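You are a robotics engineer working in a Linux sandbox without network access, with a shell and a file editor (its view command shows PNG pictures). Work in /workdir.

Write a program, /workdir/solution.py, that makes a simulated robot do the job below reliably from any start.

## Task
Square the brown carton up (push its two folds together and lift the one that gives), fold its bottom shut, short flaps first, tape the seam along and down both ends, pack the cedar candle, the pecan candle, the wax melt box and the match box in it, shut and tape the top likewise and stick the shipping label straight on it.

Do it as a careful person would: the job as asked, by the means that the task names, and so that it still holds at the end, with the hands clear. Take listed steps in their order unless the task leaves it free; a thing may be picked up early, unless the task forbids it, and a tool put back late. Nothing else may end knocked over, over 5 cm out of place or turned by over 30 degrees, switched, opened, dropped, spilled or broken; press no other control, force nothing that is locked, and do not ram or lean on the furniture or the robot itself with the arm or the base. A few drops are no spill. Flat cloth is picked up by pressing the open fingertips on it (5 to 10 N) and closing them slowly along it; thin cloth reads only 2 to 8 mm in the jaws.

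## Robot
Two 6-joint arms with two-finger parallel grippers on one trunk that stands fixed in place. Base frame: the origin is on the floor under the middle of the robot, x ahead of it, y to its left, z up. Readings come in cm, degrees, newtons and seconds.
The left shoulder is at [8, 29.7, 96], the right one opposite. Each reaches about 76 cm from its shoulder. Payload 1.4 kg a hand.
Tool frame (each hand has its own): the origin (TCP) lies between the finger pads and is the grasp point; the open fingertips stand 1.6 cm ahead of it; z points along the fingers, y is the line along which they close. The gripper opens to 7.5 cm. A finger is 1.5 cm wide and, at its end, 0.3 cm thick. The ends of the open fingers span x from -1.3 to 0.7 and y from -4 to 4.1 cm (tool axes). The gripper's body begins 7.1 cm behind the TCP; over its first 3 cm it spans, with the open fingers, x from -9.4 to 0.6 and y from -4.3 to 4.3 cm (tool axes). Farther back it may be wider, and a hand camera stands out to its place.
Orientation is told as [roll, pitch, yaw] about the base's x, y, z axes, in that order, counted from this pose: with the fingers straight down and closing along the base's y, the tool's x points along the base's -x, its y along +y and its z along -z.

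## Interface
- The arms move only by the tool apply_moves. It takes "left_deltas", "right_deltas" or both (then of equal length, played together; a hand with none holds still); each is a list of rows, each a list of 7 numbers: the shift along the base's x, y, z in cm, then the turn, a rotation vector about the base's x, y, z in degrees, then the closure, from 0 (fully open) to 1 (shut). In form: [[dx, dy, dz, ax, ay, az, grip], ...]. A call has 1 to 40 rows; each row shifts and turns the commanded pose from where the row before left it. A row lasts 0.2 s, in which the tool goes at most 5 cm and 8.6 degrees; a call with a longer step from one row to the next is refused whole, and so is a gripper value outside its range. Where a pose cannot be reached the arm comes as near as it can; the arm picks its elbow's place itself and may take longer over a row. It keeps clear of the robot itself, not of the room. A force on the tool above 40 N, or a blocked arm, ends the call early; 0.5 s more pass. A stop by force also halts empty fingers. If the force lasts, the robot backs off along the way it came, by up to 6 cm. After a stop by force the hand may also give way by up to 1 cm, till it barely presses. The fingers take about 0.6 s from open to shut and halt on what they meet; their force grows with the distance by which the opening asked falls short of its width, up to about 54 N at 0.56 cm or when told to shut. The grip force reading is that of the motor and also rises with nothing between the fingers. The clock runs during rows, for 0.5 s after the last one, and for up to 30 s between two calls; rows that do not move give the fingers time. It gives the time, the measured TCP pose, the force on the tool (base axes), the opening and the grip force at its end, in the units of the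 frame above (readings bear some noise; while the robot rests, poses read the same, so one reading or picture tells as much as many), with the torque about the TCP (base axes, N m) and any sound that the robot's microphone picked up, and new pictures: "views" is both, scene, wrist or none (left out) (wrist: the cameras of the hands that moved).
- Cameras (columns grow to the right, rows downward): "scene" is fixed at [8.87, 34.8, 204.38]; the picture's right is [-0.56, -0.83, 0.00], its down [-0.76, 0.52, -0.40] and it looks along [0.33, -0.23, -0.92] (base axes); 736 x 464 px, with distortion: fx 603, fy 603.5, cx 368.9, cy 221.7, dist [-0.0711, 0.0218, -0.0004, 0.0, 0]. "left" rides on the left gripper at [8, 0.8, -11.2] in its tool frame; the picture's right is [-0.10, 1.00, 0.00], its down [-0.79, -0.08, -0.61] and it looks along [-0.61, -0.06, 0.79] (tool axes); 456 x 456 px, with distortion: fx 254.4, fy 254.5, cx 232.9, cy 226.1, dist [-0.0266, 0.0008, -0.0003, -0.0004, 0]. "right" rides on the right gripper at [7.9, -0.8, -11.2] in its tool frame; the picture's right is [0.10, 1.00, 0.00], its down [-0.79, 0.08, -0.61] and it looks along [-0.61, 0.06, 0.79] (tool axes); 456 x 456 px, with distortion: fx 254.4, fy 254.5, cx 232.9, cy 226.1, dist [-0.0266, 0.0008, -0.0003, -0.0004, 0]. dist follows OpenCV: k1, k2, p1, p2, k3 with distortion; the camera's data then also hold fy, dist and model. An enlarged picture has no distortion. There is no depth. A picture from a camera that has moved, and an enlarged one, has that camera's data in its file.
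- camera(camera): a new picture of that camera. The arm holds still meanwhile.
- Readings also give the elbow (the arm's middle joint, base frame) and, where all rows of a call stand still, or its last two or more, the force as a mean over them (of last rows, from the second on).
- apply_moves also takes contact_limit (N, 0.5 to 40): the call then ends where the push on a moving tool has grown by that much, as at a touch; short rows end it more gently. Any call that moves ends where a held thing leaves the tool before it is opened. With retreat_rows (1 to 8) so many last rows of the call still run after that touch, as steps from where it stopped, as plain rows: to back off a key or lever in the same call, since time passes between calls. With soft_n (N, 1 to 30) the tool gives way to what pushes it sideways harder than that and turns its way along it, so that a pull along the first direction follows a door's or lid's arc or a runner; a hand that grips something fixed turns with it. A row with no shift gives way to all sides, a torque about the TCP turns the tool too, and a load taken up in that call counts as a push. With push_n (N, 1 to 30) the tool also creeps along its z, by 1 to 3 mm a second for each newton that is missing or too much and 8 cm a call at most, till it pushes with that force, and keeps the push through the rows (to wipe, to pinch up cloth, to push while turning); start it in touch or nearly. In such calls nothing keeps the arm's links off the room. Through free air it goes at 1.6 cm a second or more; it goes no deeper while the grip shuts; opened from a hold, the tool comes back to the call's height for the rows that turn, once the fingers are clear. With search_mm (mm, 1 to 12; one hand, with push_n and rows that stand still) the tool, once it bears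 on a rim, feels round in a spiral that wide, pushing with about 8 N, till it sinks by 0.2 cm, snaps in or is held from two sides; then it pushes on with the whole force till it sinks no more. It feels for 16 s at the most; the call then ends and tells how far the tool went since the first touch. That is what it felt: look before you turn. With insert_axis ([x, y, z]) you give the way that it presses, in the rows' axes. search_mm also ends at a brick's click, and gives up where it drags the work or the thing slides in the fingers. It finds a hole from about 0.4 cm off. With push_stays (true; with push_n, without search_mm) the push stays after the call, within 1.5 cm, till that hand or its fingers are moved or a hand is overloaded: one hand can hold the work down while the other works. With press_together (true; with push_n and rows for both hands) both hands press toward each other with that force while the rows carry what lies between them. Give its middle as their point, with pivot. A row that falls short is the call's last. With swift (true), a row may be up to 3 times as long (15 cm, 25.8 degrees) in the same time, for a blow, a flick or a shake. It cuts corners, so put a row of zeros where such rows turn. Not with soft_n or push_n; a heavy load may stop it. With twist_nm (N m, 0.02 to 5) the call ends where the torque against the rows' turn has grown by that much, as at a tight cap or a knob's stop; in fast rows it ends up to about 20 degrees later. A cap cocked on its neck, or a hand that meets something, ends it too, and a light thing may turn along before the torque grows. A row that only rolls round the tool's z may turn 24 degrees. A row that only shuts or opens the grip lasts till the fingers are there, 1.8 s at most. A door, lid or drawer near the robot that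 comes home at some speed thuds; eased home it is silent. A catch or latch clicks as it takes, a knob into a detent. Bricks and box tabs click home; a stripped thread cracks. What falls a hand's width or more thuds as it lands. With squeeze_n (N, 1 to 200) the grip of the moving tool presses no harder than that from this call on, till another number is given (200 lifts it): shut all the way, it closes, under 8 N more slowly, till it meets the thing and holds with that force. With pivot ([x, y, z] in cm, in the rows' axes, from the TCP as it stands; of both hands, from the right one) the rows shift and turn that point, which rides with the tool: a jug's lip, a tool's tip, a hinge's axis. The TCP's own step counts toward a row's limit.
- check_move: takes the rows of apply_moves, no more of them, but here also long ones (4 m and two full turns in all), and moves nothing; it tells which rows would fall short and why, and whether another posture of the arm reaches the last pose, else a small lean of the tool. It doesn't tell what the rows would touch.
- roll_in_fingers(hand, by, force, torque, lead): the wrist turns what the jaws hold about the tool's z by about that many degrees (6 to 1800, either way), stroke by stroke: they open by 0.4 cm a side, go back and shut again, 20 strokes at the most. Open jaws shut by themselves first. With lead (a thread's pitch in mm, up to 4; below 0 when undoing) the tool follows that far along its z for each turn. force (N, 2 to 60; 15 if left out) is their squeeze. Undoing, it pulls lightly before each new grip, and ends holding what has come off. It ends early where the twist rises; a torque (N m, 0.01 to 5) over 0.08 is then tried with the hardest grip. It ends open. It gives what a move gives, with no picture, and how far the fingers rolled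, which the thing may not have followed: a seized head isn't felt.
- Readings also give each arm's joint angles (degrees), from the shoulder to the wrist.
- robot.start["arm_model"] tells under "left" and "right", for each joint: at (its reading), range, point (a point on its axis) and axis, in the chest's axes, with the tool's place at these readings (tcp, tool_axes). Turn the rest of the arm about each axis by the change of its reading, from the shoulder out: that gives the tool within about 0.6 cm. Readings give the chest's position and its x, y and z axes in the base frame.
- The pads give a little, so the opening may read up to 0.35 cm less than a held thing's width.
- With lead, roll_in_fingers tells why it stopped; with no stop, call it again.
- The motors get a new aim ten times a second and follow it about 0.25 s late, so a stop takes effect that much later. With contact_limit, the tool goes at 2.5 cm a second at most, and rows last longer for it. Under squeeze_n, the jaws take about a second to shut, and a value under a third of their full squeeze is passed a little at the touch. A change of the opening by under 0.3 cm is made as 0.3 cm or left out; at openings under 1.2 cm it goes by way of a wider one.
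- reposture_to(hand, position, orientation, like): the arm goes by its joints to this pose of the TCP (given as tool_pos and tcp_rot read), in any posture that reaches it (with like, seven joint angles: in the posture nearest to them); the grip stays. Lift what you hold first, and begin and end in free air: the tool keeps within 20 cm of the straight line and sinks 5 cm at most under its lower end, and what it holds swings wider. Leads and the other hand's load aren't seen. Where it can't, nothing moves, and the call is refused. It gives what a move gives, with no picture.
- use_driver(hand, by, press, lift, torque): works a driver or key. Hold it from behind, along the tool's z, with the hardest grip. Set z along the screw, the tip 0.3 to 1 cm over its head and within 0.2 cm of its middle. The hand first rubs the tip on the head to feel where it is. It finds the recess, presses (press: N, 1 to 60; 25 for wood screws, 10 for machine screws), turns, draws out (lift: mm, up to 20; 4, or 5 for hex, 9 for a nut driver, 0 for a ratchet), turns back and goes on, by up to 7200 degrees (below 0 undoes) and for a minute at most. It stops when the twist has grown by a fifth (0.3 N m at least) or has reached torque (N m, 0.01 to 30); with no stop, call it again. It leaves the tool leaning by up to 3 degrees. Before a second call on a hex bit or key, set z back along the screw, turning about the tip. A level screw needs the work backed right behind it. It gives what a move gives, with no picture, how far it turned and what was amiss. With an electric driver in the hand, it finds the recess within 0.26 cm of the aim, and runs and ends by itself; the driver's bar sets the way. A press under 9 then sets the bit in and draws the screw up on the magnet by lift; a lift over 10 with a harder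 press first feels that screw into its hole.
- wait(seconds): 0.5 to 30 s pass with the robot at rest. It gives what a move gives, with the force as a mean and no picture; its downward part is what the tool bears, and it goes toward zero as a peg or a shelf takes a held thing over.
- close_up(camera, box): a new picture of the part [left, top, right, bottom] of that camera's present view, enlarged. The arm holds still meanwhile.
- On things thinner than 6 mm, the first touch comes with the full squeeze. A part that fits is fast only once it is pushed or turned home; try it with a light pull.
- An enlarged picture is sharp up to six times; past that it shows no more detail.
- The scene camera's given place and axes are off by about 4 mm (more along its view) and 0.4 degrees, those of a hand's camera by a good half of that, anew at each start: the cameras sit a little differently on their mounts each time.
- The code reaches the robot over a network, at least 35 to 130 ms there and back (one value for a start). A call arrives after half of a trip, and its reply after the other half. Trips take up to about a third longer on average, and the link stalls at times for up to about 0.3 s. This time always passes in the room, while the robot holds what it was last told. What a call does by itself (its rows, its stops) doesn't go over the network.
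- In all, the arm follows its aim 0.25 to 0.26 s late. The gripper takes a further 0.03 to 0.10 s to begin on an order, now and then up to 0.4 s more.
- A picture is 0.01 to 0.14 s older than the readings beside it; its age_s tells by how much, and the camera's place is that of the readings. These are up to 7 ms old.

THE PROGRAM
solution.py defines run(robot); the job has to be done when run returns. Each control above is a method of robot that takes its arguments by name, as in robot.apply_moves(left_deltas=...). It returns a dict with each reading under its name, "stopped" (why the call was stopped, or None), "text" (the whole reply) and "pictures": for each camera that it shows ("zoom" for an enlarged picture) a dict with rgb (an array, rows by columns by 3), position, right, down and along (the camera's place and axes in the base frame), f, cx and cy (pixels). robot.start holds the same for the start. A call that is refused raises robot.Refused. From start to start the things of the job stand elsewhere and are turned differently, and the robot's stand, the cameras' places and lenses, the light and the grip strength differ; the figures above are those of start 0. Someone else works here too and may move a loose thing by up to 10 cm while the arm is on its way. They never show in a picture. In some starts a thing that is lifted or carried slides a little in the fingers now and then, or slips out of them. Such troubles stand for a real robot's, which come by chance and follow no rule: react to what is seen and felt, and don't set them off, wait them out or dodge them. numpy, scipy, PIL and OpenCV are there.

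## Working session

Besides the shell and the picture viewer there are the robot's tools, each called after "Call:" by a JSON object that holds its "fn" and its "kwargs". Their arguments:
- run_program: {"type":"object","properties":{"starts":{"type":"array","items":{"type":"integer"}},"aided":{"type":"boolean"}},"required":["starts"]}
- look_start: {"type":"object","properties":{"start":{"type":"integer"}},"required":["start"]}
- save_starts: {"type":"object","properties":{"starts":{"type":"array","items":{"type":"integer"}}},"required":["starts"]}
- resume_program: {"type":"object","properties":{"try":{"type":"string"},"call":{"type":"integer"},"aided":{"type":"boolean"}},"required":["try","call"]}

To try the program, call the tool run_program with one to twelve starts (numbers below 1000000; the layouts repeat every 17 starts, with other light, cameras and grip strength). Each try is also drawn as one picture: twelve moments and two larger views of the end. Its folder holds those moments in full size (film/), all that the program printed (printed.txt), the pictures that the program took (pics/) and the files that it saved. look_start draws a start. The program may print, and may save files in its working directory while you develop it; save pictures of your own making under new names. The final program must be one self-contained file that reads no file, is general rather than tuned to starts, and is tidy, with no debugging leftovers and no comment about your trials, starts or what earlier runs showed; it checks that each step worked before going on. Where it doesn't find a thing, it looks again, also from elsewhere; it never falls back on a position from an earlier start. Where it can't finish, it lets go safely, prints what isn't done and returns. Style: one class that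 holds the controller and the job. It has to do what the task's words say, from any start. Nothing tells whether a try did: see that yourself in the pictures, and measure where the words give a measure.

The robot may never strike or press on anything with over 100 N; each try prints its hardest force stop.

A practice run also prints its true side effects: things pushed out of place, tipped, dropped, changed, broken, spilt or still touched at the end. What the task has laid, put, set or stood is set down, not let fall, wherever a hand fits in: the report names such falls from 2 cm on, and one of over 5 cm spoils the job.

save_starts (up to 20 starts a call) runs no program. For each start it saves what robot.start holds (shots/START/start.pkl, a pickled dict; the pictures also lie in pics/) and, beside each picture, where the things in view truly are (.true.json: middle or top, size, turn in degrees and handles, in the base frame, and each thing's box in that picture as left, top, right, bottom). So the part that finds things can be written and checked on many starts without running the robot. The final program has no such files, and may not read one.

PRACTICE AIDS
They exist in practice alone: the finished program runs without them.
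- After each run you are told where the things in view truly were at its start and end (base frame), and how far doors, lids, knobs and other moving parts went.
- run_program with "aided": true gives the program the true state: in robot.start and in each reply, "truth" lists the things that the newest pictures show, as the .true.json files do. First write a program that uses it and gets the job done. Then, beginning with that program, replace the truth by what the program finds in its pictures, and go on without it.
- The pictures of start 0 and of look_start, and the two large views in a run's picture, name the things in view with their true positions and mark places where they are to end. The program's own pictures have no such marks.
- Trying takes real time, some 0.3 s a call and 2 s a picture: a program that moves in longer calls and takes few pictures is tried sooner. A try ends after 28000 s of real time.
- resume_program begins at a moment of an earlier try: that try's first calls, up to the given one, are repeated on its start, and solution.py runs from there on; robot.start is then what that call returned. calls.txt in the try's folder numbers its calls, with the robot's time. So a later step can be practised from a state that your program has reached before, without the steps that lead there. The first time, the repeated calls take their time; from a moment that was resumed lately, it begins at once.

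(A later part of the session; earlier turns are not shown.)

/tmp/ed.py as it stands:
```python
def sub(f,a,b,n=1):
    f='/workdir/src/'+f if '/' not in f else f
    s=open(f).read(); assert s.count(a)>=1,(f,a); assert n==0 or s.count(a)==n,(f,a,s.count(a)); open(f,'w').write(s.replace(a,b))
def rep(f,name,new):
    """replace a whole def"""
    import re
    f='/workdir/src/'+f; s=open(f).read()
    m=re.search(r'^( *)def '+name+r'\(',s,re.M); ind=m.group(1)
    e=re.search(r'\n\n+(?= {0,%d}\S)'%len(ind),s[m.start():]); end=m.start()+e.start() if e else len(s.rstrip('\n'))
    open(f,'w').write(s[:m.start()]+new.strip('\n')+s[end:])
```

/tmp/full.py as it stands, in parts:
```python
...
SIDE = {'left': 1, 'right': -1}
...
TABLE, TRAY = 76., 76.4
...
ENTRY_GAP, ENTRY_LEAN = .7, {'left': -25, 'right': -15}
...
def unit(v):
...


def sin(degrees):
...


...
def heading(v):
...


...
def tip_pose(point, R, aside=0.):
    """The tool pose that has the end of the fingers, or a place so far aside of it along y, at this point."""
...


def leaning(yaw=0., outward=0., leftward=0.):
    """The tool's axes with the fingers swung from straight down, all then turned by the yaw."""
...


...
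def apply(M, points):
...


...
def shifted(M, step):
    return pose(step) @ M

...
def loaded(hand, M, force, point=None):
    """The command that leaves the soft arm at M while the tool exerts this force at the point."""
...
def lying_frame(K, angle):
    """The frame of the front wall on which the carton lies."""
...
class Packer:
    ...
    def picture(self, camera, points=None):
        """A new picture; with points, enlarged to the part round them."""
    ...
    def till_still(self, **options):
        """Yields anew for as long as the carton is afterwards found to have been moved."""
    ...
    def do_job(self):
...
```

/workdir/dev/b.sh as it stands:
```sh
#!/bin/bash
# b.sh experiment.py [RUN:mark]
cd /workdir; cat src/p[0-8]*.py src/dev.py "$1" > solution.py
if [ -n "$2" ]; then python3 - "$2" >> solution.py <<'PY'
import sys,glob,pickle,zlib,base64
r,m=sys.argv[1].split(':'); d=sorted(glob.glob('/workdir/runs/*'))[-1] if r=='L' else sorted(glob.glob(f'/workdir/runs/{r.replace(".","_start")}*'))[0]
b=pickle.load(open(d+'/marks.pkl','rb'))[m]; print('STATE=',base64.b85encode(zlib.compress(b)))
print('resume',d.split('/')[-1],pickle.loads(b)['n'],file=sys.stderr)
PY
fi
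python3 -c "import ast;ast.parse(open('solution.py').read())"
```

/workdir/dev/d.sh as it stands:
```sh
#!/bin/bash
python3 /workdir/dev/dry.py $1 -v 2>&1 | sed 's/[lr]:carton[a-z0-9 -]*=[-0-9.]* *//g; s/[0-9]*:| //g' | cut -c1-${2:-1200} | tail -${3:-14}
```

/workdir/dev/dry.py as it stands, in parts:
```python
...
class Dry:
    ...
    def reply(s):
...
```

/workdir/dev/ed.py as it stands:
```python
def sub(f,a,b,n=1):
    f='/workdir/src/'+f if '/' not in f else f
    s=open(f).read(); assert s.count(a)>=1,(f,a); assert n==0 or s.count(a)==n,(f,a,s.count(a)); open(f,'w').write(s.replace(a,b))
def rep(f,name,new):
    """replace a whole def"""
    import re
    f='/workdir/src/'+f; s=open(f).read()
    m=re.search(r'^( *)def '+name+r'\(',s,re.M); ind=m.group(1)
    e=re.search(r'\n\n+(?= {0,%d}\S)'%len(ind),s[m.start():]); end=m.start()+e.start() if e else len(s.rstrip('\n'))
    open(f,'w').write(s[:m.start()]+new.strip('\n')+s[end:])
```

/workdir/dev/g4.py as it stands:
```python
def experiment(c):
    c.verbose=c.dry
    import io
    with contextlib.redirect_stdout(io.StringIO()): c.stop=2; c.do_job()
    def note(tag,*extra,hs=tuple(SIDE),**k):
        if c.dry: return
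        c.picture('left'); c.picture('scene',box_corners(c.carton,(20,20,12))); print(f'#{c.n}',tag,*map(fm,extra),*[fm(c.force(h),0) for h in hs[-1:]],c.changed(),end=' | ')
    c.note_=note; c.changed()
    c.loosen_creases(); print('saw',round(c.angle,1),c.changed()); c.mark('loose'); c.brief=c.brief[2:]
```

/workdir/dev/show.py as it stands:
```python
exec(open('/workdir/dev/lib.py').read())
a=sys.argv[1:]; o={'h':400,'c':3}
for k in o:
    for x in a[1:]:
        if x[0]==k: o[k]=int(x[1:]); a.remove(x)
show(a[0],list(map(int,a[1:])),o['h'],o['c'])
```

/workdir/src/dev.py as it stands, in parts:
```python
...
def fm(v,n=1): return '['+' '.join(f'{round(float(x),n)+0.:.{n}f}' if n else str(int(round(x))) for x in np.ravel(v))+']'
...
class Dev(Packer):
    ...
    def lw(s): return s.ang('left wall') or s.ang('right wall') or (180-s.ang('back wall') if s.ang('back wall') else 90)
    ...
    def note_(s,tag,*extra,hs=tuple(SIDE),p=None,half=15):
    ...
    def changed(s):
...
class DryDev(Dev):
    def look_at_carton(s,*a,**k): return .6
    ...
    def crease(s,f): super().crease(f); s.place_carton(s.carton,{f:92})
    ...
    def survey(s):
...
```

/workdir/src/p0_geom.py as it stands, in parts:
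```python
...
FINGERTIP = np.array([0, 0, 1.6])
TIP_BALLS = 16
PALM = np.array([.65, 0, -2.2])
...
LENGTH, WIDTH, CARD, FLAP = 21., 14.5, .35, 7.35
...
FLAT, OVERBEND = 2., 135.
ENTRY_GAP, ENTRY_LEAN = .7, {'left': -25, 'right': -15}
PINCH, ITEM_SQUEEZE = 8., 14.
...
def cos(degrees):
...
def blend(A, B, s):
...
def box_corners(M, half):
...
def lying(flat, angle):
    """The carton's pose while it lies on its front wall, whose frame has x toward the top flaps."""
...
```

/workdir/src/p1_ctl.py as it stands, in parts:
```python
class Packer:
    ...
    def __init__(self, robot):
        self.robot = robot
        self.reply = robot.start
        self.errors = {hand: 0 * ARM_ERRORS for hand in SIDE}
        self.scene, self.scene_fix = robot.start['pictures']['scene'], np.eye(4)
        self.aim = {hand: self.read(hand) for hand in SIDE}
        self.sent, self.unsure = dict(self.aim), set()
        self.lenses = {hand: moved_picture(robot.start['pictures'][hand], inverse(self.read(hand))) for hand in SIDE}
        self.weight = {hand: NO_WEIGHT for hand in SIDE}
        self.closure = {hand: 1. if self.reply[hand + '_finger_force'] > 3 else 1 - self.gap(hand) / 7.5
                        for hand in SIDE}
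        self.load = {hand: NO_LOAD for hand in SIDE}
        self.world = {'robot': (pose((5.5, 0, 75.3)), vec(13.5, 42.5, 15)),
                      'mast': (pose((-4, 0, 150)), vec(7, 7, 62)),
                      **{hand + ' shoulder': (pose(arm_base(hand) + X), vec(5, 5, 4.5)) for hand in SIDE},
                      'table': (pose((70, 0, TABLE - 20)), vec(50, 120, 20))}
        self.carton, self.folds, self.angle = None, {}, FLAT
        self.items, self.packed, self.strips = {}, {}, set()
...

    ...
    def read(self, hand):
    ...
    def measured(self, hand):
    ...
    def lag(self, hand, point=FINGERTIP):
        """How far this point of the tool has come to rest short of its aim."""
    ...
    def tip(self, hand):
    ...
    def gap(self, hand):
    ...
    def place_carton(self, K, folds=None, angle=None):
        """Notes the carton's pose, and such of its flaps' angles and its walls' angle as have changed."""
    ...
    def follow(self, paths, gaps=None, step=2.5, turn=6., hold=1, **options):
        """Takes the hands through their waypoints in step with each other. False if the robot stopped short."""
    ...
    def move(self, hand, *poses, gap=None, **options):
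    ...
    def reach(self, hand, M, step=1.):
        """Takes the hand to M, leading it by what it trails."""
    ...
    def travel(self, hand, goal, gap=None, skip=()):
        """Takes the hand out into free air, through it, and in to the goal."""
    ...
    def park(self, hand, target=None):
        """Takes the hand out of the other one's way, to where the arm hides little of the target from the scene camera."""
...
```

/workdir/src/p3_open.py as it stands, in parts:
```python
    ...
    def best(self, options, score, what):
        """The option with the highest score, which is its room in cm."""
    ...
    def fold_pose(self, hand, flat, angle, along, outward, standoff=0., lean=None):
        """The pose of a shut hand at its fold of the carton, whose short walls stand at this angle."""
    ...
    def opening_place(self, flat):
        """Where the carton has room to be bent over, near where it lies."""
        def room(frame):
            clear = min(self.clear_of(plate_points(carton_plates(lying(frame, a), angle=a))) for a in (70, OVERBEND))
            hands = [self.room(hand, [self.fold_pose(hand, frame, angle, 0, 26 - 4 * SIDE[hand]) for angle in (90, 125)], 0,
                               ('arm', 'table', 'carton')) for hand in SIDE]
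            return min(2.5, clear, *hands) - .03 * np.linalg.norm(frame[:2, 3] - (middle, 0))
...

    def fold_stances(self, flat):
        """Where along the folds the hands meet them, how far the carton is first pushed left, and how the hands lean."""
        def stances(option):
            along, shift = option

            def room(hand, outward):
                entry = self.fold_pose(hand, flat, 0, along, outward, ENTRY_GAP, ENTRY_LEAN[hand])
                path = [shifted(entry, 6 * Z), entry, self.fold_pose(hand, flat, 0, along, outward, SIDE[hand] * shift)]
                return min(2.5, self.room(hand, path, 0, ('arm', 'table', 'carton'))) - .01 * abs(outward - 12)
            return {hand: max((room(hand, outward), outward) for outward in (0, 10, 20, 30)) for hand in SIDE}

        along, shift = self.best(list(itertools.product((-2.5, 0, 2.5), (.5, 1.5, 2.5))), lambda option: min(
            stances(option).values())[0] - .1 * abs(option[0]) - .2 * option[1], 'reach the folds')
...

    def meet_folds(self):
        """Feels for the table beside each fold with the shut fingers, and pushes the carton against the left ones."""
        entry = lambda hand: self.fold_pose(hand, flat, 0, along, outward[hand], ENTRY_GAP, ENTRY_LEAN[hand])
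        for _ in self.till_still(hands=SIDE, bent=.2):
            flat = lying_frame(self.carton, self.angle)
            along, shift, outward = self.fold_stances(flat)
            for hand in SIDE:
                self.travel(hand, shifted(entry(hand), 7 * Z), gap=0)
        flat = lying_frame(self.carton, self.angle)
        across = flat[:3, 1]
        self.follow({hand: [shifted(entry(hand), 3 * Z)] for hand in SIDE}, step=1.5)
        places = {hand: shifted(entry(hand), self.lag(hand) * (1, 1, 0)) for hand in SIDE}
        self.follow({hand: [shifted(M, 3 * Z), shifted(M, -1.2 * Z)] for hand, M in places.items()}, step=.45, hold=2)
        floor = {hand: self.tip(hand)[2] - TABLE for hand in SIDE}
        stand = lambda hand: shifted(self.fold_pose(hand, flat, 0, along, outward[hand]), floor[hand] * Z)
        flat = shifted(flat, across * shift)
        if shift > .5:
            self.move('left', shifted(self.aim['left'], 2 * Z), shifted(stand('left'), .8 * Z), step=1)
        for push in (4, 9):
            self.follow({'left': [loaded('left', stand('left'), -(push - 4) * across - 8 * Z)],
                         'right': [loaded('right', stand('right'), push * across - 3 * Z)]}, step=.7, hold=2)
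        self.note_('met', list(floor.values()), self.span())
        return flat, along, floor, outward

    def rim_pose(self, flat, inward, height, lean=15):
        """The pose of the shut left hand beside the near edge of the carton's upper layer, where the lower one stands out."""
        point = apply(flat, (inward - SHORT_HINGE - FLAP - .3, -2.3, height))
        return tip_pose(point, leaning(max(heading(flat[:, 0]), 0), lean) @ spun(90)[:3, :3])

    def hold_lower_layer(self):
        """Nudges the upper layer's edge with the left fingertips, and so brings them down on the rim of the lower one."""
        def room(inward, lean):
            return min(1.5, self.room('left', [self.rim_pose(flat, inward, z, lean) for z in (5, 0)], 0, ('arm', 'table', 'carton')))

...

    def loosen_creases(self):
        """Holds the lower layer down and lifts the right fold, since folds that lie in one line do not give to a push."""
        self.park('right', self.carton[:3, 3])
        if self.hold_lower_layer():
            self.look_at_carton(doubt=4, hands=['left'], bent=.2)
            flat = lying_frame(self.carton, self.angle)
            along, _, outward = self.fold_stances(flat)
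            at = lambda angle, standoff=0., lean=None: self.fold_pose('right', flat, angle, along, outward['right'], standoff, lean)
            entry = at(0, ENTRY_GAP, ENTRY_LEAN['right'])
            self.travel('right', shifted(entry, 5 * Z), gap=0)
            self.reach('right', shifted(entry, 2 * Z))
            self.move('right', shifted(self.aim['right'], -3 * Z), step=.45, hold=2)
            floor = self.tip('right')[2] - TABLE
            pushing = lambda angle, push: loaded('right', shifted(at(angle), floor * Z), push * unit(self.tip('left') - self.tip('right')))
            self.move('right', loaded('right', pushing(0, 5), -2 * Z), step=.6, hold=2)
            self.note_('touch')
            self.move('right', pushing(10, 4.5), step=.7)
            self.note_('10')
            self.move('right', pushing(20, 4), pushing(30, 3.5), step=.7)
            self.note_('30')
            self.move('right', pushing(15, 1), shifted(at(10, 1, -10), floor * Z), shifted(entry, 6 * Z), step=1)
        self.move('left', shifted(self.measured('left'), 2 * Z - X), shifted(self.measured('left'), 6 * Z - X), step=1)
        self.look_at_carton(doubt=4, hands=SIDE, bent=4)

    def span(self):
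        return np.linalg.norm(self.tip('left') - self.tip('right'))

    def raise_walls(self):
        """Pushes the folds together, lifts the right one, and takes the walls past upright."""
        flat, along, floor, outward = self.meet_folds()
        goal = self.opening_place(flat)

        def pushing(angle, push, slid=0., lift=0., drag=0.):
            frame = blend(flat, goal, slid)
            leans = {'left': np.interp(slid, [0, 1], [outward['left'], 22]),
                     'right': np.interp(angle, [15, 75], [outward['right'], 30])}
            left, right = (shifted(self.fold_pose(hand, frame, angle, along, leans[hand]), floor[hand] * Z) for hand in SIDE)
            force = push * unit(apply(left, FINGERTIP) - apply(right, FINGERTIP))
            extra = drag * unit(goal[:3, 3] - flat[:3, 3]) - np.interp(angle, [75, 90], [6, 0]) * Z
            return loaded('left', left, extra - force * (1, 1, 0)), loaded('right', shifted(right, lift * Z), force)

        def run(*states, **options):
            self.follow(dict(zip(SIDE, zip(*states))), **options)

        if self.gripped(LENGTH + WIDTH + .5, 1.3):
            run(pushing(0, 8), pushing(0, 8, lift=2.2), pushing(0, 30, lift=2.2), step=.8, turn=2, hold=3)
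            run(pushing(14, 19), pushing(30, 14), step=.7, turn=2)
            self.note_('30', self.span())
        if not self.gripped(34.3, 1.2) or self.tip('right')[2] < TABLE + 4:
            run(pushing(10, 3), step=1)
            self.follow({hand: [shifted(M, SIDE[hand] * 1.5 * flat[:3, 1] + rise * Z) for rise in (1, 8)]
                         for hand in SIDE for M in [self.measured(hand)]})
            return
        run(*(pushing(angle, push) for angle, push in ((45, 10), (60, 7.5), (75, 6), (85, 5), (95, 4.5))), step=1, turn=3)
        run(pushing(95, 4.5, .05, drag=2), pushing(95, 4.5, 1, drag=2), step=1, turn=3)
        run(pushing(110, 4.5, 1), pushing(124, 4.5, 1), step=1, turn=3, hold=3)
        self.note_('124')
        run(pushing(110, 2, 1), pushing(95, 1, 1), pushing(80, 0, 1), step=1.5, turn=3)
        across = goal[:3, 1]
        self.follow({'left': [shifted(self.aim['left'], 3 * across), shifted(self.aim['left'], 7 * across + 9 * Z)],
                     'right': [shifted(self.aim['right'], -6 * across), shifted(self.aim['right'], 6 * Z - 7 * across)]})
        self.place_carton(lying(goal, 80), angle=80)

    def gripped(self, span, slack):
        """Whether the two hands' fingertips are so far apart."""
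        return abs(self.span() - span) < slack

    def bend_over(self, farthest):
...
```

```bash
cd /workdir && python - <<'E'
exec(open('dev/ed.py').read())
sub('p1_ctl.py',"""        self.closure = {hand: 1. if self.reply[hand + '_finger_force'] > 3 else 1 - self.gap(hand) / 7.5
                        for hand in SIDE}
""","""        self.closure = {hand: 0. for hand in SIDE}
""")
E
python dev/tr.py 075.1 50 78; echo; python dev/tr.py 075.4 50 72; python dev/show.py 075.1 59 70 73 60 71 74 h380 c3
```

```text
50 l[23.2 -0.4 75.8] F[0 -1 4] r[27.2 -37.7 99.6] F[1 0 1] 
51 l[23.0 -0.1 75.8] F[0 -1 0] r[27.2 -37.7 99.6] F[1 -1 2] 
52 l[23.0 0.0 76.3] F[-1 1 -2] r[27.2 -37.7 99.6] F[1 0 1] 
53 l[27.2 -0.5 76.6] F[1 0 0] r[27.2 -37.7 99.6] F[2 0 2] 
54 l[27.3 -0.6 76.5] F[0 -2 -2] r[27.2 -37.7 99.6] F[2 0 1] 
55 l[27.3 -0.6 76.3] F[1 -2 0] r[27.2 -37.7 99.6] F[2 -1 2] 
56 left; 57 scene; 58 l[27.5 -0.7 76.0] F[-1 0 6] r[27.2 -37.7 99.6] F[1 0 1] 
59 left; 60 scene; 61 scene; 62 left; 63 right; 64 l[27.5 -0.7 76.0] F[-1 0 5] r[40.3 -24.6 81.2] F[-1 -1 0] 
65 l[27.5 -0.7 76.0] F[-1 0 6] r[41.4 -24.2 78.2] F[-1 0 1] 
66 l[27.5 -0.7 76.0] F[-1 -1 6] r[40.6 -24.5 77.6] F[2 1 0] 
67 l[27.5 -0.7 76.0] F[-1 0 5] r[40.6 -24.5 77.6] F[-1 0 0] 
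68 l[27.5 -0.7 76.0] F[-2 0 6] r[41.1 -24.6 75.8] F[0 0 3] 
69 l[27.5 -0.7 76.0] F[-1 1 6] r[40.8 -24.0 75.7] F[3 -5 1] 
70 left; 71 scene; 72 l[27.3 -0.3 76.0] F[-2 0 6] r[39.8 -23.6 77.1] F[3 -3 -3] 
73 left; 74 scene; 75 l[27.3 -0.3 76.0] F[-1 0 3] r[39.4 -21.0 81.7] F[0 -1 -2] 
76 left; 77 scene; 78 l[27.3 -0.3 76.0] F[0 0 5] r[40.4 -24.6 81.3] F[0 0 -1] 

50 l[34.7 11.0 76.9] F[-1 0 0] r[27.2 -37.5 99.6] F[1 0 0] 
51 l[36.5 11.2 76.7] F[-2 2 1] r[27.2 -37.5 99.6] F[2 -1 2] 
52 left; 53 scene; 54 l[36.5 11.2 76.3] F[-3 2 8] r[27.2 -37.5 99.6] F[1 0 1] 
55 left; 56 scene; 57 scene; 58 left; 59 l[36.5 11.2 76.3] F[-3 1 7] r[44.6 -14.1 81.7] F[0 0 1] 
60 l[36.5 11.2 76.3] F[-3 1 6] r[44.4 -13.8 77.9] F[0 -1 0] 
61 l[36.5 11.2 76.3] F[-3 1 6] r[44.4 -13.9 77.9] F[-1 0 1] 
62 l[36.5 11.2 76.3] F[-3 2 7] r[44.5 -14.1 76.1] F[-1 0 6] 
63 l[36.5 11.2 76.3] F[-3 2 7] r[44.3 -13.6 76.1] F[1 -4 4] 
64 left; 65 scene; 66 l[36.6 11.3 76.3] F[-3 2 5] r[43.6 -12.9 77.1] F[1 -3 -2] 
67 left; 68 scene; 69 l[36.6 11.3 76.3] F[-3 2 5] r[44.1 -9.8 81.9] F[0 0 -1] 
70 left; 71 scene; 72 l[36.6 11.3 76.3] F[-2 2 7] r[44.0 -14.3 81.5] F[-1 -1 0] 
```

View /workdir/dev/o.png

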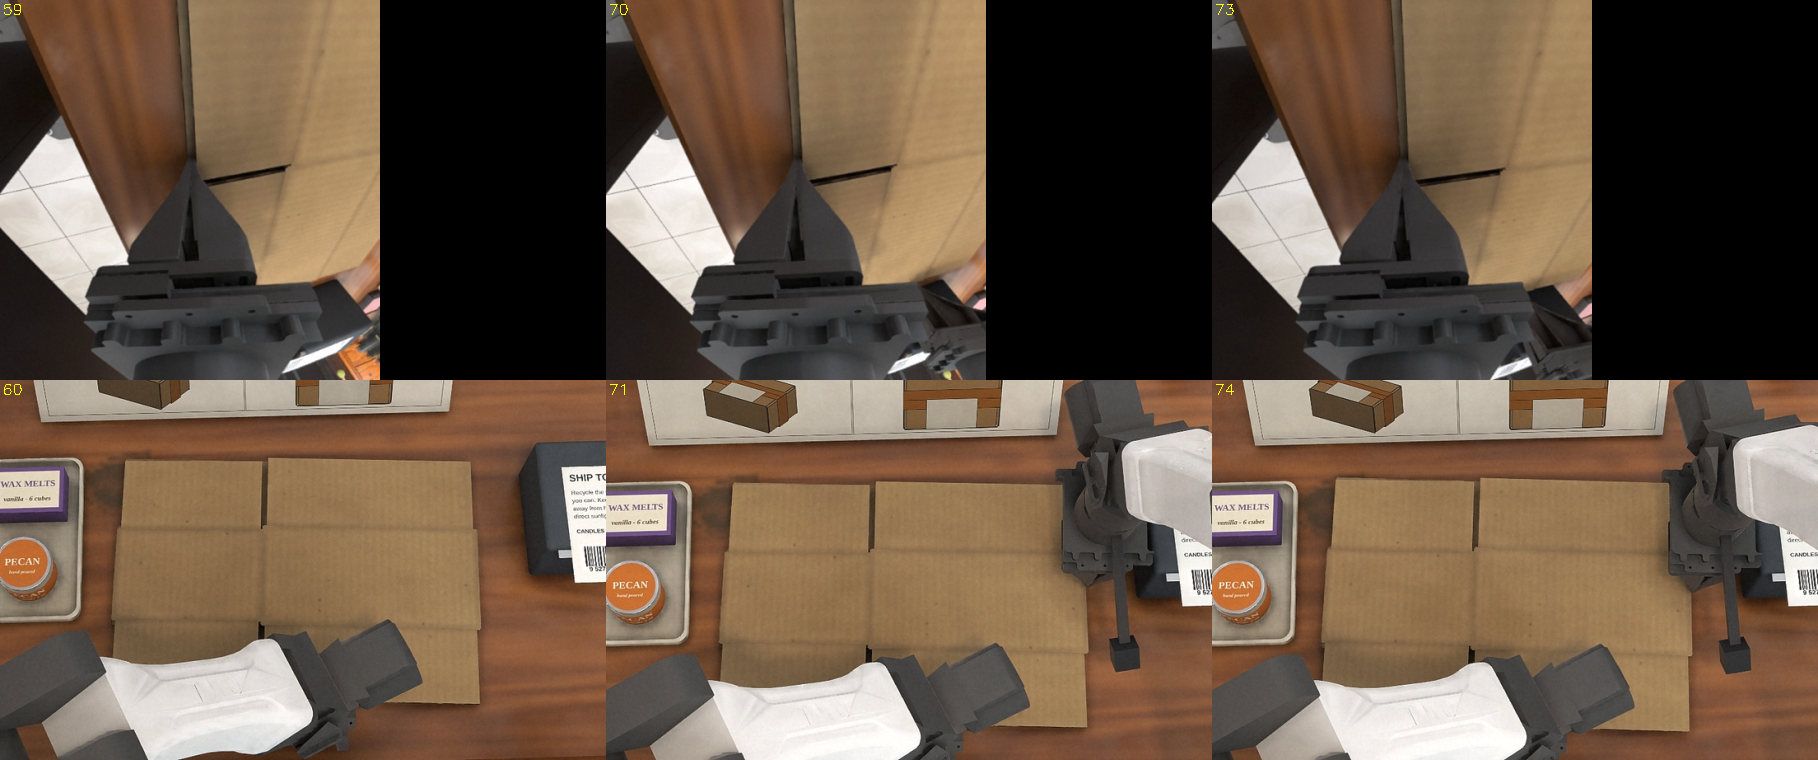

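```bash
cd /workdir && python - <<'E'
exec(open('dev/ed.py').read())
rep('p3_open.py','loosen_creases','''
    def loosen_creases(self):
        """Holds the lower layer down and lifts the right fold, since folds that lie in one line do not give to a push."""
        def at(angle, standoff=-.3, lean=None):
            return self.fold_pose('right', flat, angle, -7.5, outward, standoff, lean)

        def lift(*stages):
            way = unit((self.tip('left') - self.tip('right')) * (1, 1, 0))
            self.follow({'left': [loaded('left', holding, -.6 * push * way - 5 * Z) for _, push in stages],
                         'right': [loaded('right', shifted(at(angle), floor * Z), push * way) for angle, push in stages]}, step=.6, hold=2)

        self.park('right', self.carton[:3, 3])
        if self.hold_lower_layer():
            self.look_at_carton(doubt=4, hands=['left'], bent=.2)
            flat, holding = lying_frame(self.carton, self.angle), self.aim['left']
            entry = lambda outward, z=0: shifted(self.fold_pose('right', flat, 0, -7.5, outward, ENTRY_GAP, ENTRY_LEAN['right']), z * Z)
            outward = self.best((-10, 0, 10, 20, 30), lambda outward: min(2, self.room(
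                'right', [entry(outward, 6), entry(outward)], 0, ('arm', 'table', 'carton'))) - abs(outward - 12) / 100, 'lift the fold')
            self.travel('right', entry(outward, 5), gap=0)
            self.reach('right', entry(outward, 2))
            self.move('right', shifted(self.aim['right'], -3 * Z), step=.45, hold=2)
            floor = self.tip('right')[2] - TABLE
            lift((0, 2), (0, 9))
            self.note_('touch')
            lift((10, 8))
            self.note_('10')
            lift((20, 7), (30, 6))
            self.note_('30')
            lift((18, 1))
            self.move('right', at(14, 1.5, -10), entry(outward, 6), step=1)
        self.move('left', shifted(self.measured('left'), 2 * Z - X), shifted(self.measured('left'), 6 * Z - X), step=1)
        self.look_at_carton(doubt=4, hands=SIDE, bent=4)
''')
E
dev/b.sh dev/g4.py; (for s in 1 7; do echo $s $(dev/d.sh $s 600 12 | grep -a '<\|Error' | cut -c1-200); done) & (for s in 9 2; do echo $s $(dev/d.sh $s 600 12 | grep -a '<re\|Error'| cut -c1-200); done); wait
```

```text
1 <reach the rim: [-5] 0.2> <hold the rim: [4] 0.3> saw 2.0
9 <reach the rim: [-5] 0.0> <hold the rim: [4] 0.3> saw 2.0
7 <reach the rim: [5] 1.6> <hold the rim: [1] 1.3> saw 2.0
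2 <reach the rim: [15] 1.6> <hold the rim: [1] 1.3> saw 2.0
```

Call:
{"fn": "run_program", "kwargs": {"starts": [4,9], "aided": true}}

```text
start 4: the program ran to its end; ended at 108 s after 61 calls; force stops 0; side effects: none; picture: runs/076_start4/film.png
truly, at the start (base frame, cm): cedar candle middle [57.5, 39.5, 78.3], turned -90.0 degrees; brown carton inside top [44.7, 12.0, 83.6], turned -99.0 degrees; pecan candle middle [49.7, 30.5, 78.3], turned -90.0 degrees; wax melt box middle [57.7, 30.5, 77.8], turned -90.0 degrees; match box middle [49.5, 39.6, 77.5], turned -90.0 degrees; shipping label middle [48.6, -24.2, 83.5], turned -85.0 degrees; brown carton back bottom flap middle [38.1, -1.6, 77.1], turned to 0.0 degrees (shut 90.0, open 0.0); brown carton back wall middle [46.7, -3.0, 77.1], turned to 178.0 degrees (shut 90.0, open 0.0); brown carton front bottom flap middle [40.4, 12.7, 76.2], turned to 0.0 degrees (shut 90.0, open 0.0); brown carton left bottom flap middle [41.3, 15.8, 76.8], turned to 0.0 degrees (shut 90.0, open 0.0); brown carton left wall middle [49.6, 14.5, 76.8], turned to 2.0 degrees (shut 90.0, open 0.0); brown carton back top flap middle [55.4, -4.4, 77.1], turned to 0.0 degrees (shut 90.0, open 0.0); red tape gun middle [47.0, 54.2, 78.9], turned 1.0 degrees; label feeder middle [51.2, -24.0, 79.7], turned -85.0 degrees; teal t-shirt middle [44.1, 73.9, 79.1], its own corners (two of the hem, then the upper outer ends) [[40.9, 72.8, 76.9], [43.5, 72.1, 76.1], [49.9, 65.3, 76.1], [41.4, 83.9, 76.2]], the middle of its top edge [48.5, 75.6, 76.2], 21% lying open; brown carton front top flap middle [57.7, 9.9, 76.2], turned to 0.0 degrees (shut 90.0, open 0.0)
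truly, at the end (base frame, cm): brown carton middle [49.3, 11.2, 76.2], turned -100.0 degrees; cedar candle middle [57.5, 39.5, 78.3], turned -90.0 degrees; brown carton inside top [44.9, 12.0, 83.6], turned -100.0 degrees; pecan candle middle [49.7, 30.5, 78.3], turned -90.0 degrees; wax melt box middle [57.7, 30.5, 77.8], turned -90.0 degrees; match box middle [49.5, 39.6, 77.5], turned -90.0 degrees; shipping label middle [48.6, -24.2, 83.5], turned -85.0 degrees; brown carton front bottom flap middle [40.7, 12.7, 76.2], turned to -0.0 degrees (shut 90.0, open 0.0); brown carton left bottom flap middle [41.6, 15.8, 76.8], turned to 0.4 degrees (shut 90.0, open 0.0); brown carton back bottom flap middle [38.3, -1.6, 77.1], turned to 0.0 degrees (shut 90.0, open 0.0); brown carton left wall middle [49.9, 14.4, 76.8], turned to 2.0 degrees (shut 90.0, open 0.0); brown carton right bottom flap middle [38.1, -4.9, 76.4], turned to -0.0 degrees (shut 90.0, open 0.0); brown carton back wall middle [46.9, -3.1, 77.1], turned to 178.0 degrees (shut 90.0, open 0.0); brown carton right wall middle [46.4, -6.3, 76.4], turned to 2.0 degrees (shut 90.0, open 0.0); brown carton left top flap middle [58.1, 13.0, 76.8], turned to 0.0 degrees (shut 90.0, open 0.0); brown carton front top flap middle [58.0, 9.8, 76.2], turned to 0.0 degrees (shut 90.0, open 0.0)
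truly, parts that move: brown carton back bottom flap turns from 90 (shut) to 0 (open) degrees: 0 at the start, 0 to 0 on the way, 0 at the end; brown carton back wall turns from 90 (shut) to 0 (open) degrees: 178 at the start, 178 to 178 on the way, 178 at the end; brown carton front bottom flap turns from 90 (shut) to 0 (open) degrees: 0 at the start, 0 to 0 on the way, -0 at the end; brown carton left bottom flap turns from 90 (shut) to 0 (open) degrees: 0 at the start, 0 to 0.6 on the way, 0.4 at the end; brown carton left wall turns from 90 (shut) to 0 (open) degrees: 2 at the start, 2 to 2 on the way, 2 at the end; brown carton back top flap turns from 90 (shut) to 0 (open) degrees: 0 at the start, 0 to 0 on the way, 0 at the end; brown carton front top flap turns from 90 (shut) to 0 (open) degrees: 0 at the start, 0 to 0 on the way, 0 at the end; brown carton left top flap turns from 90 (shut) to 0 (open) degrees: 0 at the start, 0 to 0 on the way, 0 at the end
#54 nudged [-11.7 -2.3 1.1] [-3 1 9] K[48.1 4.0 76.6] x80 | #57 pinned [-11.8 -2.4 1.0] [9.7] [-6 1 18]  | saw 1.5 

@loose=61 t108 real 196

start 9: the program ran to its end; ended at 124 s after 79 calls; force stops 0; side effects: none; picture: runs/076_start9/film.png
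truly, at the start (base frame, cm): brown carton middle [36.5, 6.6, 76.2], turned -102.0 degrees; cedar candle middle [45.5, 34.4, 78.3], turned -91.0 degrees; brown carton inside top [32.1, 7.5, 83.6], turned -102.0 degrees; pecan candle middle [37.5, 25.6, 78.3], turned -91.0 degrees; wax melt box middle [45.5, 25.4, 77.8], turned -91.0 degrees; match box middle [37.5, 34.7, 77.5], turned -91.0 degrees; shipping label middle [39.3, -30.5, 83.5], turned -116.0 degrees; brown carton back bottom flap middle [25.0, -5.8, 77.1], turned to 0.0 degrees (shut 90.0, open 0.0); brown carton back wall middle [33.6, -7.6, 77.1], turned to 178.0 degrees (shut 90.0, open 0.0); brown carton front bottom flap middle [27.9, 8.4, 76.2], turned to 0.0 degrees (shut 90.0, open 0.0); brown carton left bottom flap middle [29.0, 11.5, 76.8], turned to 0.0 degrees (shut 90.0, open 0.0); brown carton back top flap middle [42.2, -9.3, 77.1], turned to 0.0 degrees (shut 90.0, open 0.0); brown carton left wall middle [37.2, 9.8, 76.8], turned to 2.0 degrees (shut 90.0, open 0.0); order tray middle [41.4, 30.0, 76.6], turned -91.0 degrees; brown carton front top flap middle [45.1, 4.9, 76.2], turned to 0.0 degrees (shut 90.0, open 0.0); brown carton left top flap middle [45.4, 8.1, 76.8], turned to 0.0 degrees (shut 90.0, open 0.0)
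truly, at the end (base frame, cm): brown carton middle [40.3, 5.1, 76.2], turned -101.0 degrees; cedar candle middle [45.5, 34.4, 78.3], turned -91.0 degrees; brown carton inside top [35.9, 5.9, 83.6], turned -101.0 degrees; pecan candle middle [37.5, 25.6, 78.3], turned -91.0 degrees; wax melt box middle [45.5, 25.4, 77.8], turned -91.0 degrees; match box middle [37.5, 34.7, 77.5], turned -91.0 degrees; shipping label middle [39.3, -30.5, 83.5], turned -116.0 degrees; brown carton front bottom flap middle [31.7, 6.7, 76.2], turned to -0.0 degrees (shut 90.0, open 0.0); brown carton left bottom flap middle [32.7, 9.8, 76.8], turned to 0.1 degrees (shut 90.0, open 0.0); brown carton back bottom flap middle [29.0, -7.5, 77.1], turned to -0.8 degrees (shut 90.0, open 0.0); brown carton back wall middle [37.6, -9.2, 77.1], turned to 178.0 degrees (shut 90.0, open 0.0); brown carton left wall middle [40.9, 8.3, 76.8], turned to 2.0 degrees (shut 90.0, open 0.0); label feeder middle [41.7, -31.6, 79.7], turned -116.0 degrees; brown carton back top flap middle [46.2, -10.8, 77.1], turned to 0.0 degrees (shut 90.0, open 0.0); brown carton left top flap middle [49.1, 6.7, 76.8], turned to 0.0 degrees (shut 90.0, open 0.0); brown carton front top flap middle [48.9, 3.4, 76.2], turned to 0.1 degrees (shut 90.0, open 0.0)
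truly, parts that move: brown carton back bottom flap turns from 90 (shut) to 0 (open) degrees: 0 at the start, -1.1 to 0 on the way, -0.8 at the end; brown carton back wall turns from 90 (shut) to 0 (open) degrees: 178 at the start, 177.6 to 178 on the way, 178 at the end; brown carton front bottom flap turns from 90 (shut) to 0 (open) degrees: 0 at the start, -5.5 to 0 on the way, -0 at the end; brown carton left bottom flap turns from 90 (shut) to 0 (open) degrees: 0 at the start, 0 to 5.7 on the way, 0.1 at the end; brown carton back top flap turns from 90 (shut) to 0 (open) degrees: 0 at the start, 0 to 0 on the way, 0 at the end; brown carton left wall turns from 90 (shut) to 0 (open) degrees: 2 at the start, 2 to 2.4 on the way, 2 at the end; brown carton front top flap turns from 90 (shut) to 0 (open) degrees: 0 at the start, 0 to 0.1 on the way, 0.1 at the end; brown carton left top flap turns from 90 (shut) to 0 (open) degrees: 0 at the start, 0 to 0 on the way, 0 at the end
#55 nudged [-8.7 -2.4 0.8] [-1 1 0] K[38.3 -2.1 76.6] | #58 pinned [-8.6 -2.3 0.4] [3.8] [-4 2 8] K[38.5 -2.2 76.6] | #67 touch [2 -9 1] K[38.6 -2.1 76.6] | #70 10 [2 -9 -6] fb-6 lb6 K[38.7 -2.0 77.2] x79 | #73 30 [1 -1 -2] K[38.9 -2.0 76.6] | saw 3.6 K[38.9 -2.1 76.7]

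@loose=79 t124 real 250
```

```bash
cd /workdir && cp src/p3_open.py dev/p3_pin.bak && python - <<'E'
exec(open('dev/ed.py').read())
s=open('src/p3_open.py').read(); a=s.index('    def rim_pose'); b=s.index('    def span'); open('src/p3_open.py','w').write(s[:a]+s[b:])
E
cat > dev/g5.py <<'E'
def experiment(c):
    import io
    for i in range(17):
        c.robot.layout=i; c.survey(); flat=lying_frame(c.carton,2); o=f'{i}'
        for lean in (18,24,30):
            gap=.85/sin(lean)-.6
            P=lambda al,ow,z: tip_pose(apply(flat,(al,-25.7,.85+z)),leaning(heading(flat[:,0]),ow,lean),gap/2+.3)
            r=max((min(2,c.room('right',[P(al,ow,6),P(al,ow,0)],gap,('arm','table','carton')))-.01*abs(ow-12)-.03*abs(al),al,ow) for al in (-3,-1.5,0,1.5,3) for ow in (0,10,20,30))
            o+=f' | {fm(r)}'
        print(o)
E
dev/b.sh dev/g5.py; python dev/dry.py 0 2>&1 | head -17
```

```text
clear (2 calls)
```

```bash
cd /workdir && python dev/dry.py 0 -v 2>&1 | head -17
```

```text
0 | [-0.6 -3.0 30.0] | [-0.8 -3.0 30.0] | [-1.2 -3.0 30.0]
1 | [-1.5 -3.0 10.0] | [-1.6 -1.5 20.0] | [-1.8 -3.0 20.0]
2 | [1.7 -3.0 30.0] | [1.7 -3.0 30.0] | [1.7 -3.0 30.0]
3 | [1.7 -3.0 30.0] | [1.7 -3.0 30.0] | [1.7 -3.0 30.0]
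4 | [-1.0 -3.0 30.0] | [-1.0 -3.0 30.0] | [-1.0 -3.0 30.0]
5 | [0.9 -3.0 30.0] | [0.3 -3.0 30.0] | [-0.3 -3.0 30.0]
6 | [-0.6 -3.0 30.0] | [-0.6 -3.0 30.0] | [-0.5 -3.0 30.0]
7 | [1.8 3.0 0.0] | [1.8 3.0 0.0] | [1.7 3.0 0.0]
8 | [-2.3 3.0 0.0] | [-2.5 1.5 10.0] | [-2.9 -3.0 30.0]
9 | [-0.8 3.0 20.0] | [-1.1 3.0 20.0] | [-1.7 3.0 20.0]
10 | [-3.2 0.0 10.0] | [-3.1 -3.0 20.0] | [-3.5 -3.0 30.0]
11 | [-2.8 3.0 0.0] | [-2.7 3.0 0.0] | [-3.1 3.0 0.0]
12 | [-3.0 -3.0 30.0] | [-3.1 -3.0 20.0] | [-3.5 -1.5 20.0]
13 | [-2.0 -3.0 30.0] | [-2.3 -1.5 30.0] | [-2.6 -3.0 20.0]
14 | [-0.9 3.0 0.0] | [-0.9 3.0 0.0] | [-0.9 3.0 0.0]
15 | [-0.1 3.0 20.0] | [-0.6 3.0 20.0] | [-1.1 1.5 20.0]
16 | [-0.6 -3.0 30.0] | [-0.8 -3.0 30.0] | [-1.2 -3.0 30.0]
```

```bash
cd /workdir && python - <<'E'
exec(open('dev/ed.py').read())
sub('p0_geom.py',"ENTRY_GAP, ENTRY_LEAN = .7, {'left': -25, 'right': -15}","ENTRY_GAP, FOLD_GAPS = .7, {'left': 0, 'right': 7.5}")
rep('p3_open.py','fold_pose','''
    def fold_pose(self, hand, flat, angle, along, outward, standoff=0.):
        """The pose of a hand at its fold of the carton, whose short walls stand at this angle.

        The left hand is shut. The right one is open over the carton and has the end of its outer pad in the fold's crease.
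        """
        if hand == 'left':
            point, lean = (along, LENGTH / 2 + .3 + standoff + np.interp(angle, [0, 60], [0, .4]), np.interp(angle, [80, 95], [0, .5])), -np.clip(angle - 66, 27, 50)
        else:
            point, lean = (along, -LENGTH / 2 - WIDTH * cos(angle) - standoff, CARD - .1 + WIDTH * sin(angle)), 12
        return tip_pose(apply(flat, point), leaning(heading(flat[:, 0]), outward, lean), -FOLD_GAPS[hand] / 2)
''')
sub('p3_open.py',"for angle in (90, 125)], 0,\n                               ('arm'","for angle in (90, 115)],\n                               FOLD_GAPS[hand], ('arm'")
rep('p3_open.py','fold_stances','''
    def fold_stances(self, flat):
        """Where along the folds the hands have room to meet them, and how far each of them leans outward."""
        def stances(along):
            def room(hand, outward):
                entry = self.fold_pose(hand, flat, 0, along, outward, ENTRY_GAP)
                return min(2.5, self.room(hand, [shifted(entry, 6 * Z), entry], FOLD_GAPS[hand], ('arm', 'table', 'carton'))) - .01 * abs(outward - 8)
            return {hand: max((room(hand, outward), outward) for outward in (0, 10, 20, 30)) for hand in SIDE}

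        along = self.best((-2.5, 0, 2.5), lambda along: min(stances(along).values())[0] - .1 * abs(along), 'reach the folds')
        return along, {hand: stance[1] for hand, stance in stances(along).items()}
''')
rep('p3_open.py','meet_folds','''
    def meet_folds(self):
        """Feels for the table beside each fold, raises the right fingertip to its crease, and pushes the carton against it."""
        at = lambda hand, standoff=ENTRY_GAP: self.fold_pose(hand, flat, 0, along, outward[hand], standoff)
        for _ in self.till_still(hands=SIDE, bent=.2):
            flat = lying_frame(self.carton, self.angle)
            along, outward = self.fold_stances(flat)
            for hand in SIDE:
                self.travel(hand, shifted(at(hand), 7 * Z), gap=FOLD_GAPS[hand])
        flat = lying_frame(self.carton, self.angle)
        self.follow({hand: [shifted(at(hand), 3 * Z)] for hand in SIDE}, step=1.5)
        places = {hand: shifted(at(hand), self.lag(hand) * (1, 1, 0)) for hand in SIDE}
        self.follow({hand: [shifted(M, 3 * Z), shifted(M, -1.2 * Z)] for hand, M in places.items()}, step=.45, hold=2)
        floor = {hand: (self.measured(hand) - at(hand))[2] @ (0, -FOLD_GAPS[hand] / 2, FINGERTIP[2], 1) for hand in SIDE}
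        start, wanted = self.nose()[2], CARD + WIDTH * sin(self.angle) - .12 - .4 * sin(outward['right'])
        self.move('right', shifted(places['right'], (floor['right'] + .3) * Z), step=.5)
        for _ in range(8):
            missing = start + wanted - self.nose()[2]
            if abs(missing) < .08:
                break
            self.move('right', shifted(self.aim['right'], .7 * missing * Z), step=.3)
        self.note_('raised', list(floor.values()), missing * 10)
        shift = (self.nose() - apply(at('right', 0), NOSE)) @ flat[:3, 1]
        flat = shifted(flat, shift * flat[:3, 1])
        stand = shifted(at('left', 0), floor['left'] * Z)
        self.move('left', loaded('left', stand, -2 * flat[:3, 1] - 2 * Z), loaded('left', stand, -7 * flat[:3, 1] - 3 * Z), step=.5, hold=2)
        self.note_('met', shift, self.span())
        return flat, along, floor, outward

    def nose(self):
        """Where the end of the open right hand's outer pad is."""
        return apply(self.measured('right'), NOSE)
''')
sub('p0_geom.py',"TIP_BALLS = 16","NOSE = np.array([0, -3.75, 1.6])\nTIP_BALLS = 16")
rep('p3_open.py','raise_walls','''
    def raise_walls(self):
        """Pushes the folds together, lifts the right one, and takes the walls past upright."""
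        flat, along, floor, outward = self.meet_folds()
        goal = self.opening_place(flat)

        def pushing(angle, push, slid=0., lift=0., drag=0.):
            frame = blend(flat, goal, slid)
            leans = {'left': np.interp(slid, [0, 1], [outward['left'], 22]),
                     'right': np.interp(angle, [15, 75], [outward['right'], 30])}
            left, right = (shifted(self.fold_pose(hand, frame, angle, along, leans[hand]), floor[hand] * Z) for hand in SIDE)
            right = shifted(right, lift * Z)
            force = push * unit(apply(left, FINGERTIP) - apply(right, NOSE))
            extra = drag * unit(goal[:3, 3] - flat[:3, 3]) - np.interp(angle, [75, 90], [6, 0]) * Z
            return loaded('left', left, extra - force * (1, 1, 0)), loaded('right', right, force, apply(right, NOSE))

        def run(*states, **options):
            self.follow(dict(zip(SIDE, zip(*states))), **options)

        diagonal = lambda: np.linalg.norm(self.tip('left') - self.nose())
        for push, lift in ((7, 1), (12, 2.2), (17, 2.2), (22, 2.2), (25, 5), (25, 2)):
            run(pushing(FLAT, push, lift=lift), step=.6, turn=2, hold=2)
            self.note_(push, diagonal(), self.nose()[2] - TABLE)
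            if diagonal() < 35 - .1 * push:
                break
        run(pushing(30, 14), step=.7, turn=2)
        self.note_('30', diagonal(), self.nose()[2] - TABLE)
        if not (32.5 < diagonal() and self.nose()[2] > TABLE + 4) and not self.dry:
            run(pushing(10, 3), step=1)
            self.follow({hand: [shifted(M, SIDE[hand] * flat[:3, 1] + rise * Z) for rise in (1, 8)]
                         for hand in SIDE for M in [self.measured(hand)]})
            return
        for angle, push in ((45, 10), (60, 8), (75, 7), (95, 6)):
            run(pushing(angle, push), step=1, turn=3)
            self.note_(angle, diagonal())
        run(pushing(95, 6, .05, drag=2), pushing(95, 6, 1, drag=2), step=1, turn=3)
        self.note_('slid', diagonal())
        run(pushing(110, 6, 1), pushing(124, 6, 1), step=1, turn=3, hold=3)
        self.note_('124', diagonal())
        run(pushing(110, 2, 1), pushing(95, 1, 1), pushing(80, 0, 1), step=1.5, turn=3)
        across = goal[:3, 1]
        self.follow({'left': [shifted(self.aim['left'], 3 * across), shifted(self.aim['left'], 7 * across + 9 * Z)],
                     'right': [shifted(self.aim['right'], Z - 2 * across), shifted(self.aim['right'], 5 * Z - 3 * across)]})
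        self.place_carton(lying(goal, 80), angle=80)
''')
E
cat > dev/g4.py <<'E'
def experiment(c):
    c.verbose=c.dry
    import io
    with contextlib.redirect_stdout(io.StringIO()): c.stop=2; c.do_job()
    def note(tag,*extra,hs=tuple(SIDE),**k):
        if c.dry: return
        c.picture('scene',box_corners(c.carton,(20,20,12))); print(f'#{c.n}',tag,*map(fm,extra),f"F{c.force('right')[1]:.0f} w{c.lw():.1f}",end='|')
    c.note_=note
    c.raise_walls(); c.look_at_carton(doubt=4,bent=10); print('saw',round(c.angle,1),c.changed()); c.brief=c.brief[2:]
E
dev/b.sh dev/g4.py; (for s in 1 10 8 3; do echo $s $(dev/d.sh $s 600 12 | cut -c1-200); done) & (for s in 9 2 12 14; do echo $s $(dev/d.sh $s 600 12 | cut -c1-200); done); wait
```

```text
1 <reach the folds: [0] 0.2> <open the carton: [37.3 -10.0 76.0]0 2.2> saw 80 w2 K[36.5 -5.1 76.7] x90 real 2 7:l:table=-1.5 l:tray=-0.2 r:table=-1.0 l:item pecan candle=-0.3 | 8:r:table=-0.7 | 9:r:table=-0.5 | 10:r:table=-0.3 | 11:l:table=-1.7 l:item pecan candle=-0.4 l:tray=0.1 | 12:l:table=-1.9 r:table=-0.
9 <reach the folds: [2] -0.1> <open the carton: [37.3 -2.5 76.0]-6 2.4> saw 80 w2 K[35.0 -0.5 76.7] x78 real 2 8:l:table=-1.4 r:table=-1.1 r:feeder=-0.6 l:item wax melt box=0.4 l:item pecan candle=0.5 | 9:r:table=-0.8 r:feeder=-0.5 | 10:r:table=-0.6 r:feeder=-0.4 | 11:r:table=-0.5 r:feeder=-0.3 | 12:l:table=-1
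10 clear (2 calls) Traceback (most recent call last): File "/workdir/dev/dry.py", line 43, in <module> with contextlib.redirect_stdout(sys.stdout if '-v' in sys.argv else io.StringIO()): ns['run'](d) ~~~~~~~~~^^^ File "<string>", line 2346, in run File "<string>", line 2384, in experiment File "<string>", line 1398, in raise_walls File "<string>", line 1366, in meet_folds File "<string>", line 1358, in fold_stances File "<string>", line 1324, in best RuntimeError: no room to reach the folds
2 <reach the folds: [0] -0.4> <open the carton: [43.0 0.0 76.0]0 2.4> saw 80 w2 K[50.6 -4.0 76.7] x78 real 2 8:l:item pecan candle=-0.7 l:table=-1.4 r:table=-1.2 l:tray=-0.1 | 9:r:table=-0.9 | 10:r:table=-0.7 | 11:l:table=-1.9 l:item pecan candle=-1.0 l:tray=-0.2 | 12:l:table=-2.9 l:item pecan candle=-0.3 r:
8 <reach the folds: [2] -0.7> <open the carton: [37.3 -9.5 76.0]-4 2.2> saw 80 w2 K[38.1 -7.5 76.5] x83 real 1 7:r:feeder=-0.4 l:table=-1.4 r:table=-1.0 l:tray=-0.1 | 8:r:table=-0.7 r:feeder=-0.4 | 9:r:table=-0.5 r:feeder=-0.4 | 10:r:table=-0.3 r:feeder=-0.4 | 11:l:table=-1.6 l:tray=-0.0 l:item pecan candle=0.
12 clear (2 calls) Traceback (most recent call last): File "/workdir/dev/dry.py", line 43, in <module> with contextlib.redirect_stdout(sys.stdout if '-v' in sys.argv else io.StringIO()): ns['run'](d) ~~~~~~~~~^^^ File "<string>", line 2346, in run File "<string>", line 2384, in experiment File "<string>", line 1398, in raise_walls File "<string>", line 1366, in meet_folds File "<string>", line 1358, in fold_stances File "<string>", line 1324, in best RuntimeError: no room to reach the folds
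3 <reach the folds: [-2] 2.0> <open the carton: [46.0 1.4 76.0]-3 2.5> saw 80 w2 K[46.7 3.4 76.8] x85 real 2 6:l:table=-1.4 r:table=-1.2 | 7:r:table=-0.9 | 8:r:table=-0.7 | 9:l:table=-1.8 | 10:l:table=-2.4 r:table=-0.5 | 11:l:table=-2.3 | 12:l:table=-2.0 | 13:l:table=-2.3 | 14:l:table=-2.5 | 15:l:table=-2.1
14 <reach the folds: [0] -1.5> <open the carton: [37.3 -8.6 76.0]2 2.2> saw 80 w2 K[38.4 -6.6 76.7] x94 real 3 7:r:feeder=0.3 | 8:r:feeder=-1.8 l:table=-1.4 r:table=-1.0 l:item match box=0.0 l:tray=-0.0 | 9:r:table=-0.7 r:feeder=-1.8 | 10:r:table=-0.5 r:feeder=-1.8 | 11:r:table=-0.4 r:feeder=-1.8 | 12:l:table=
```

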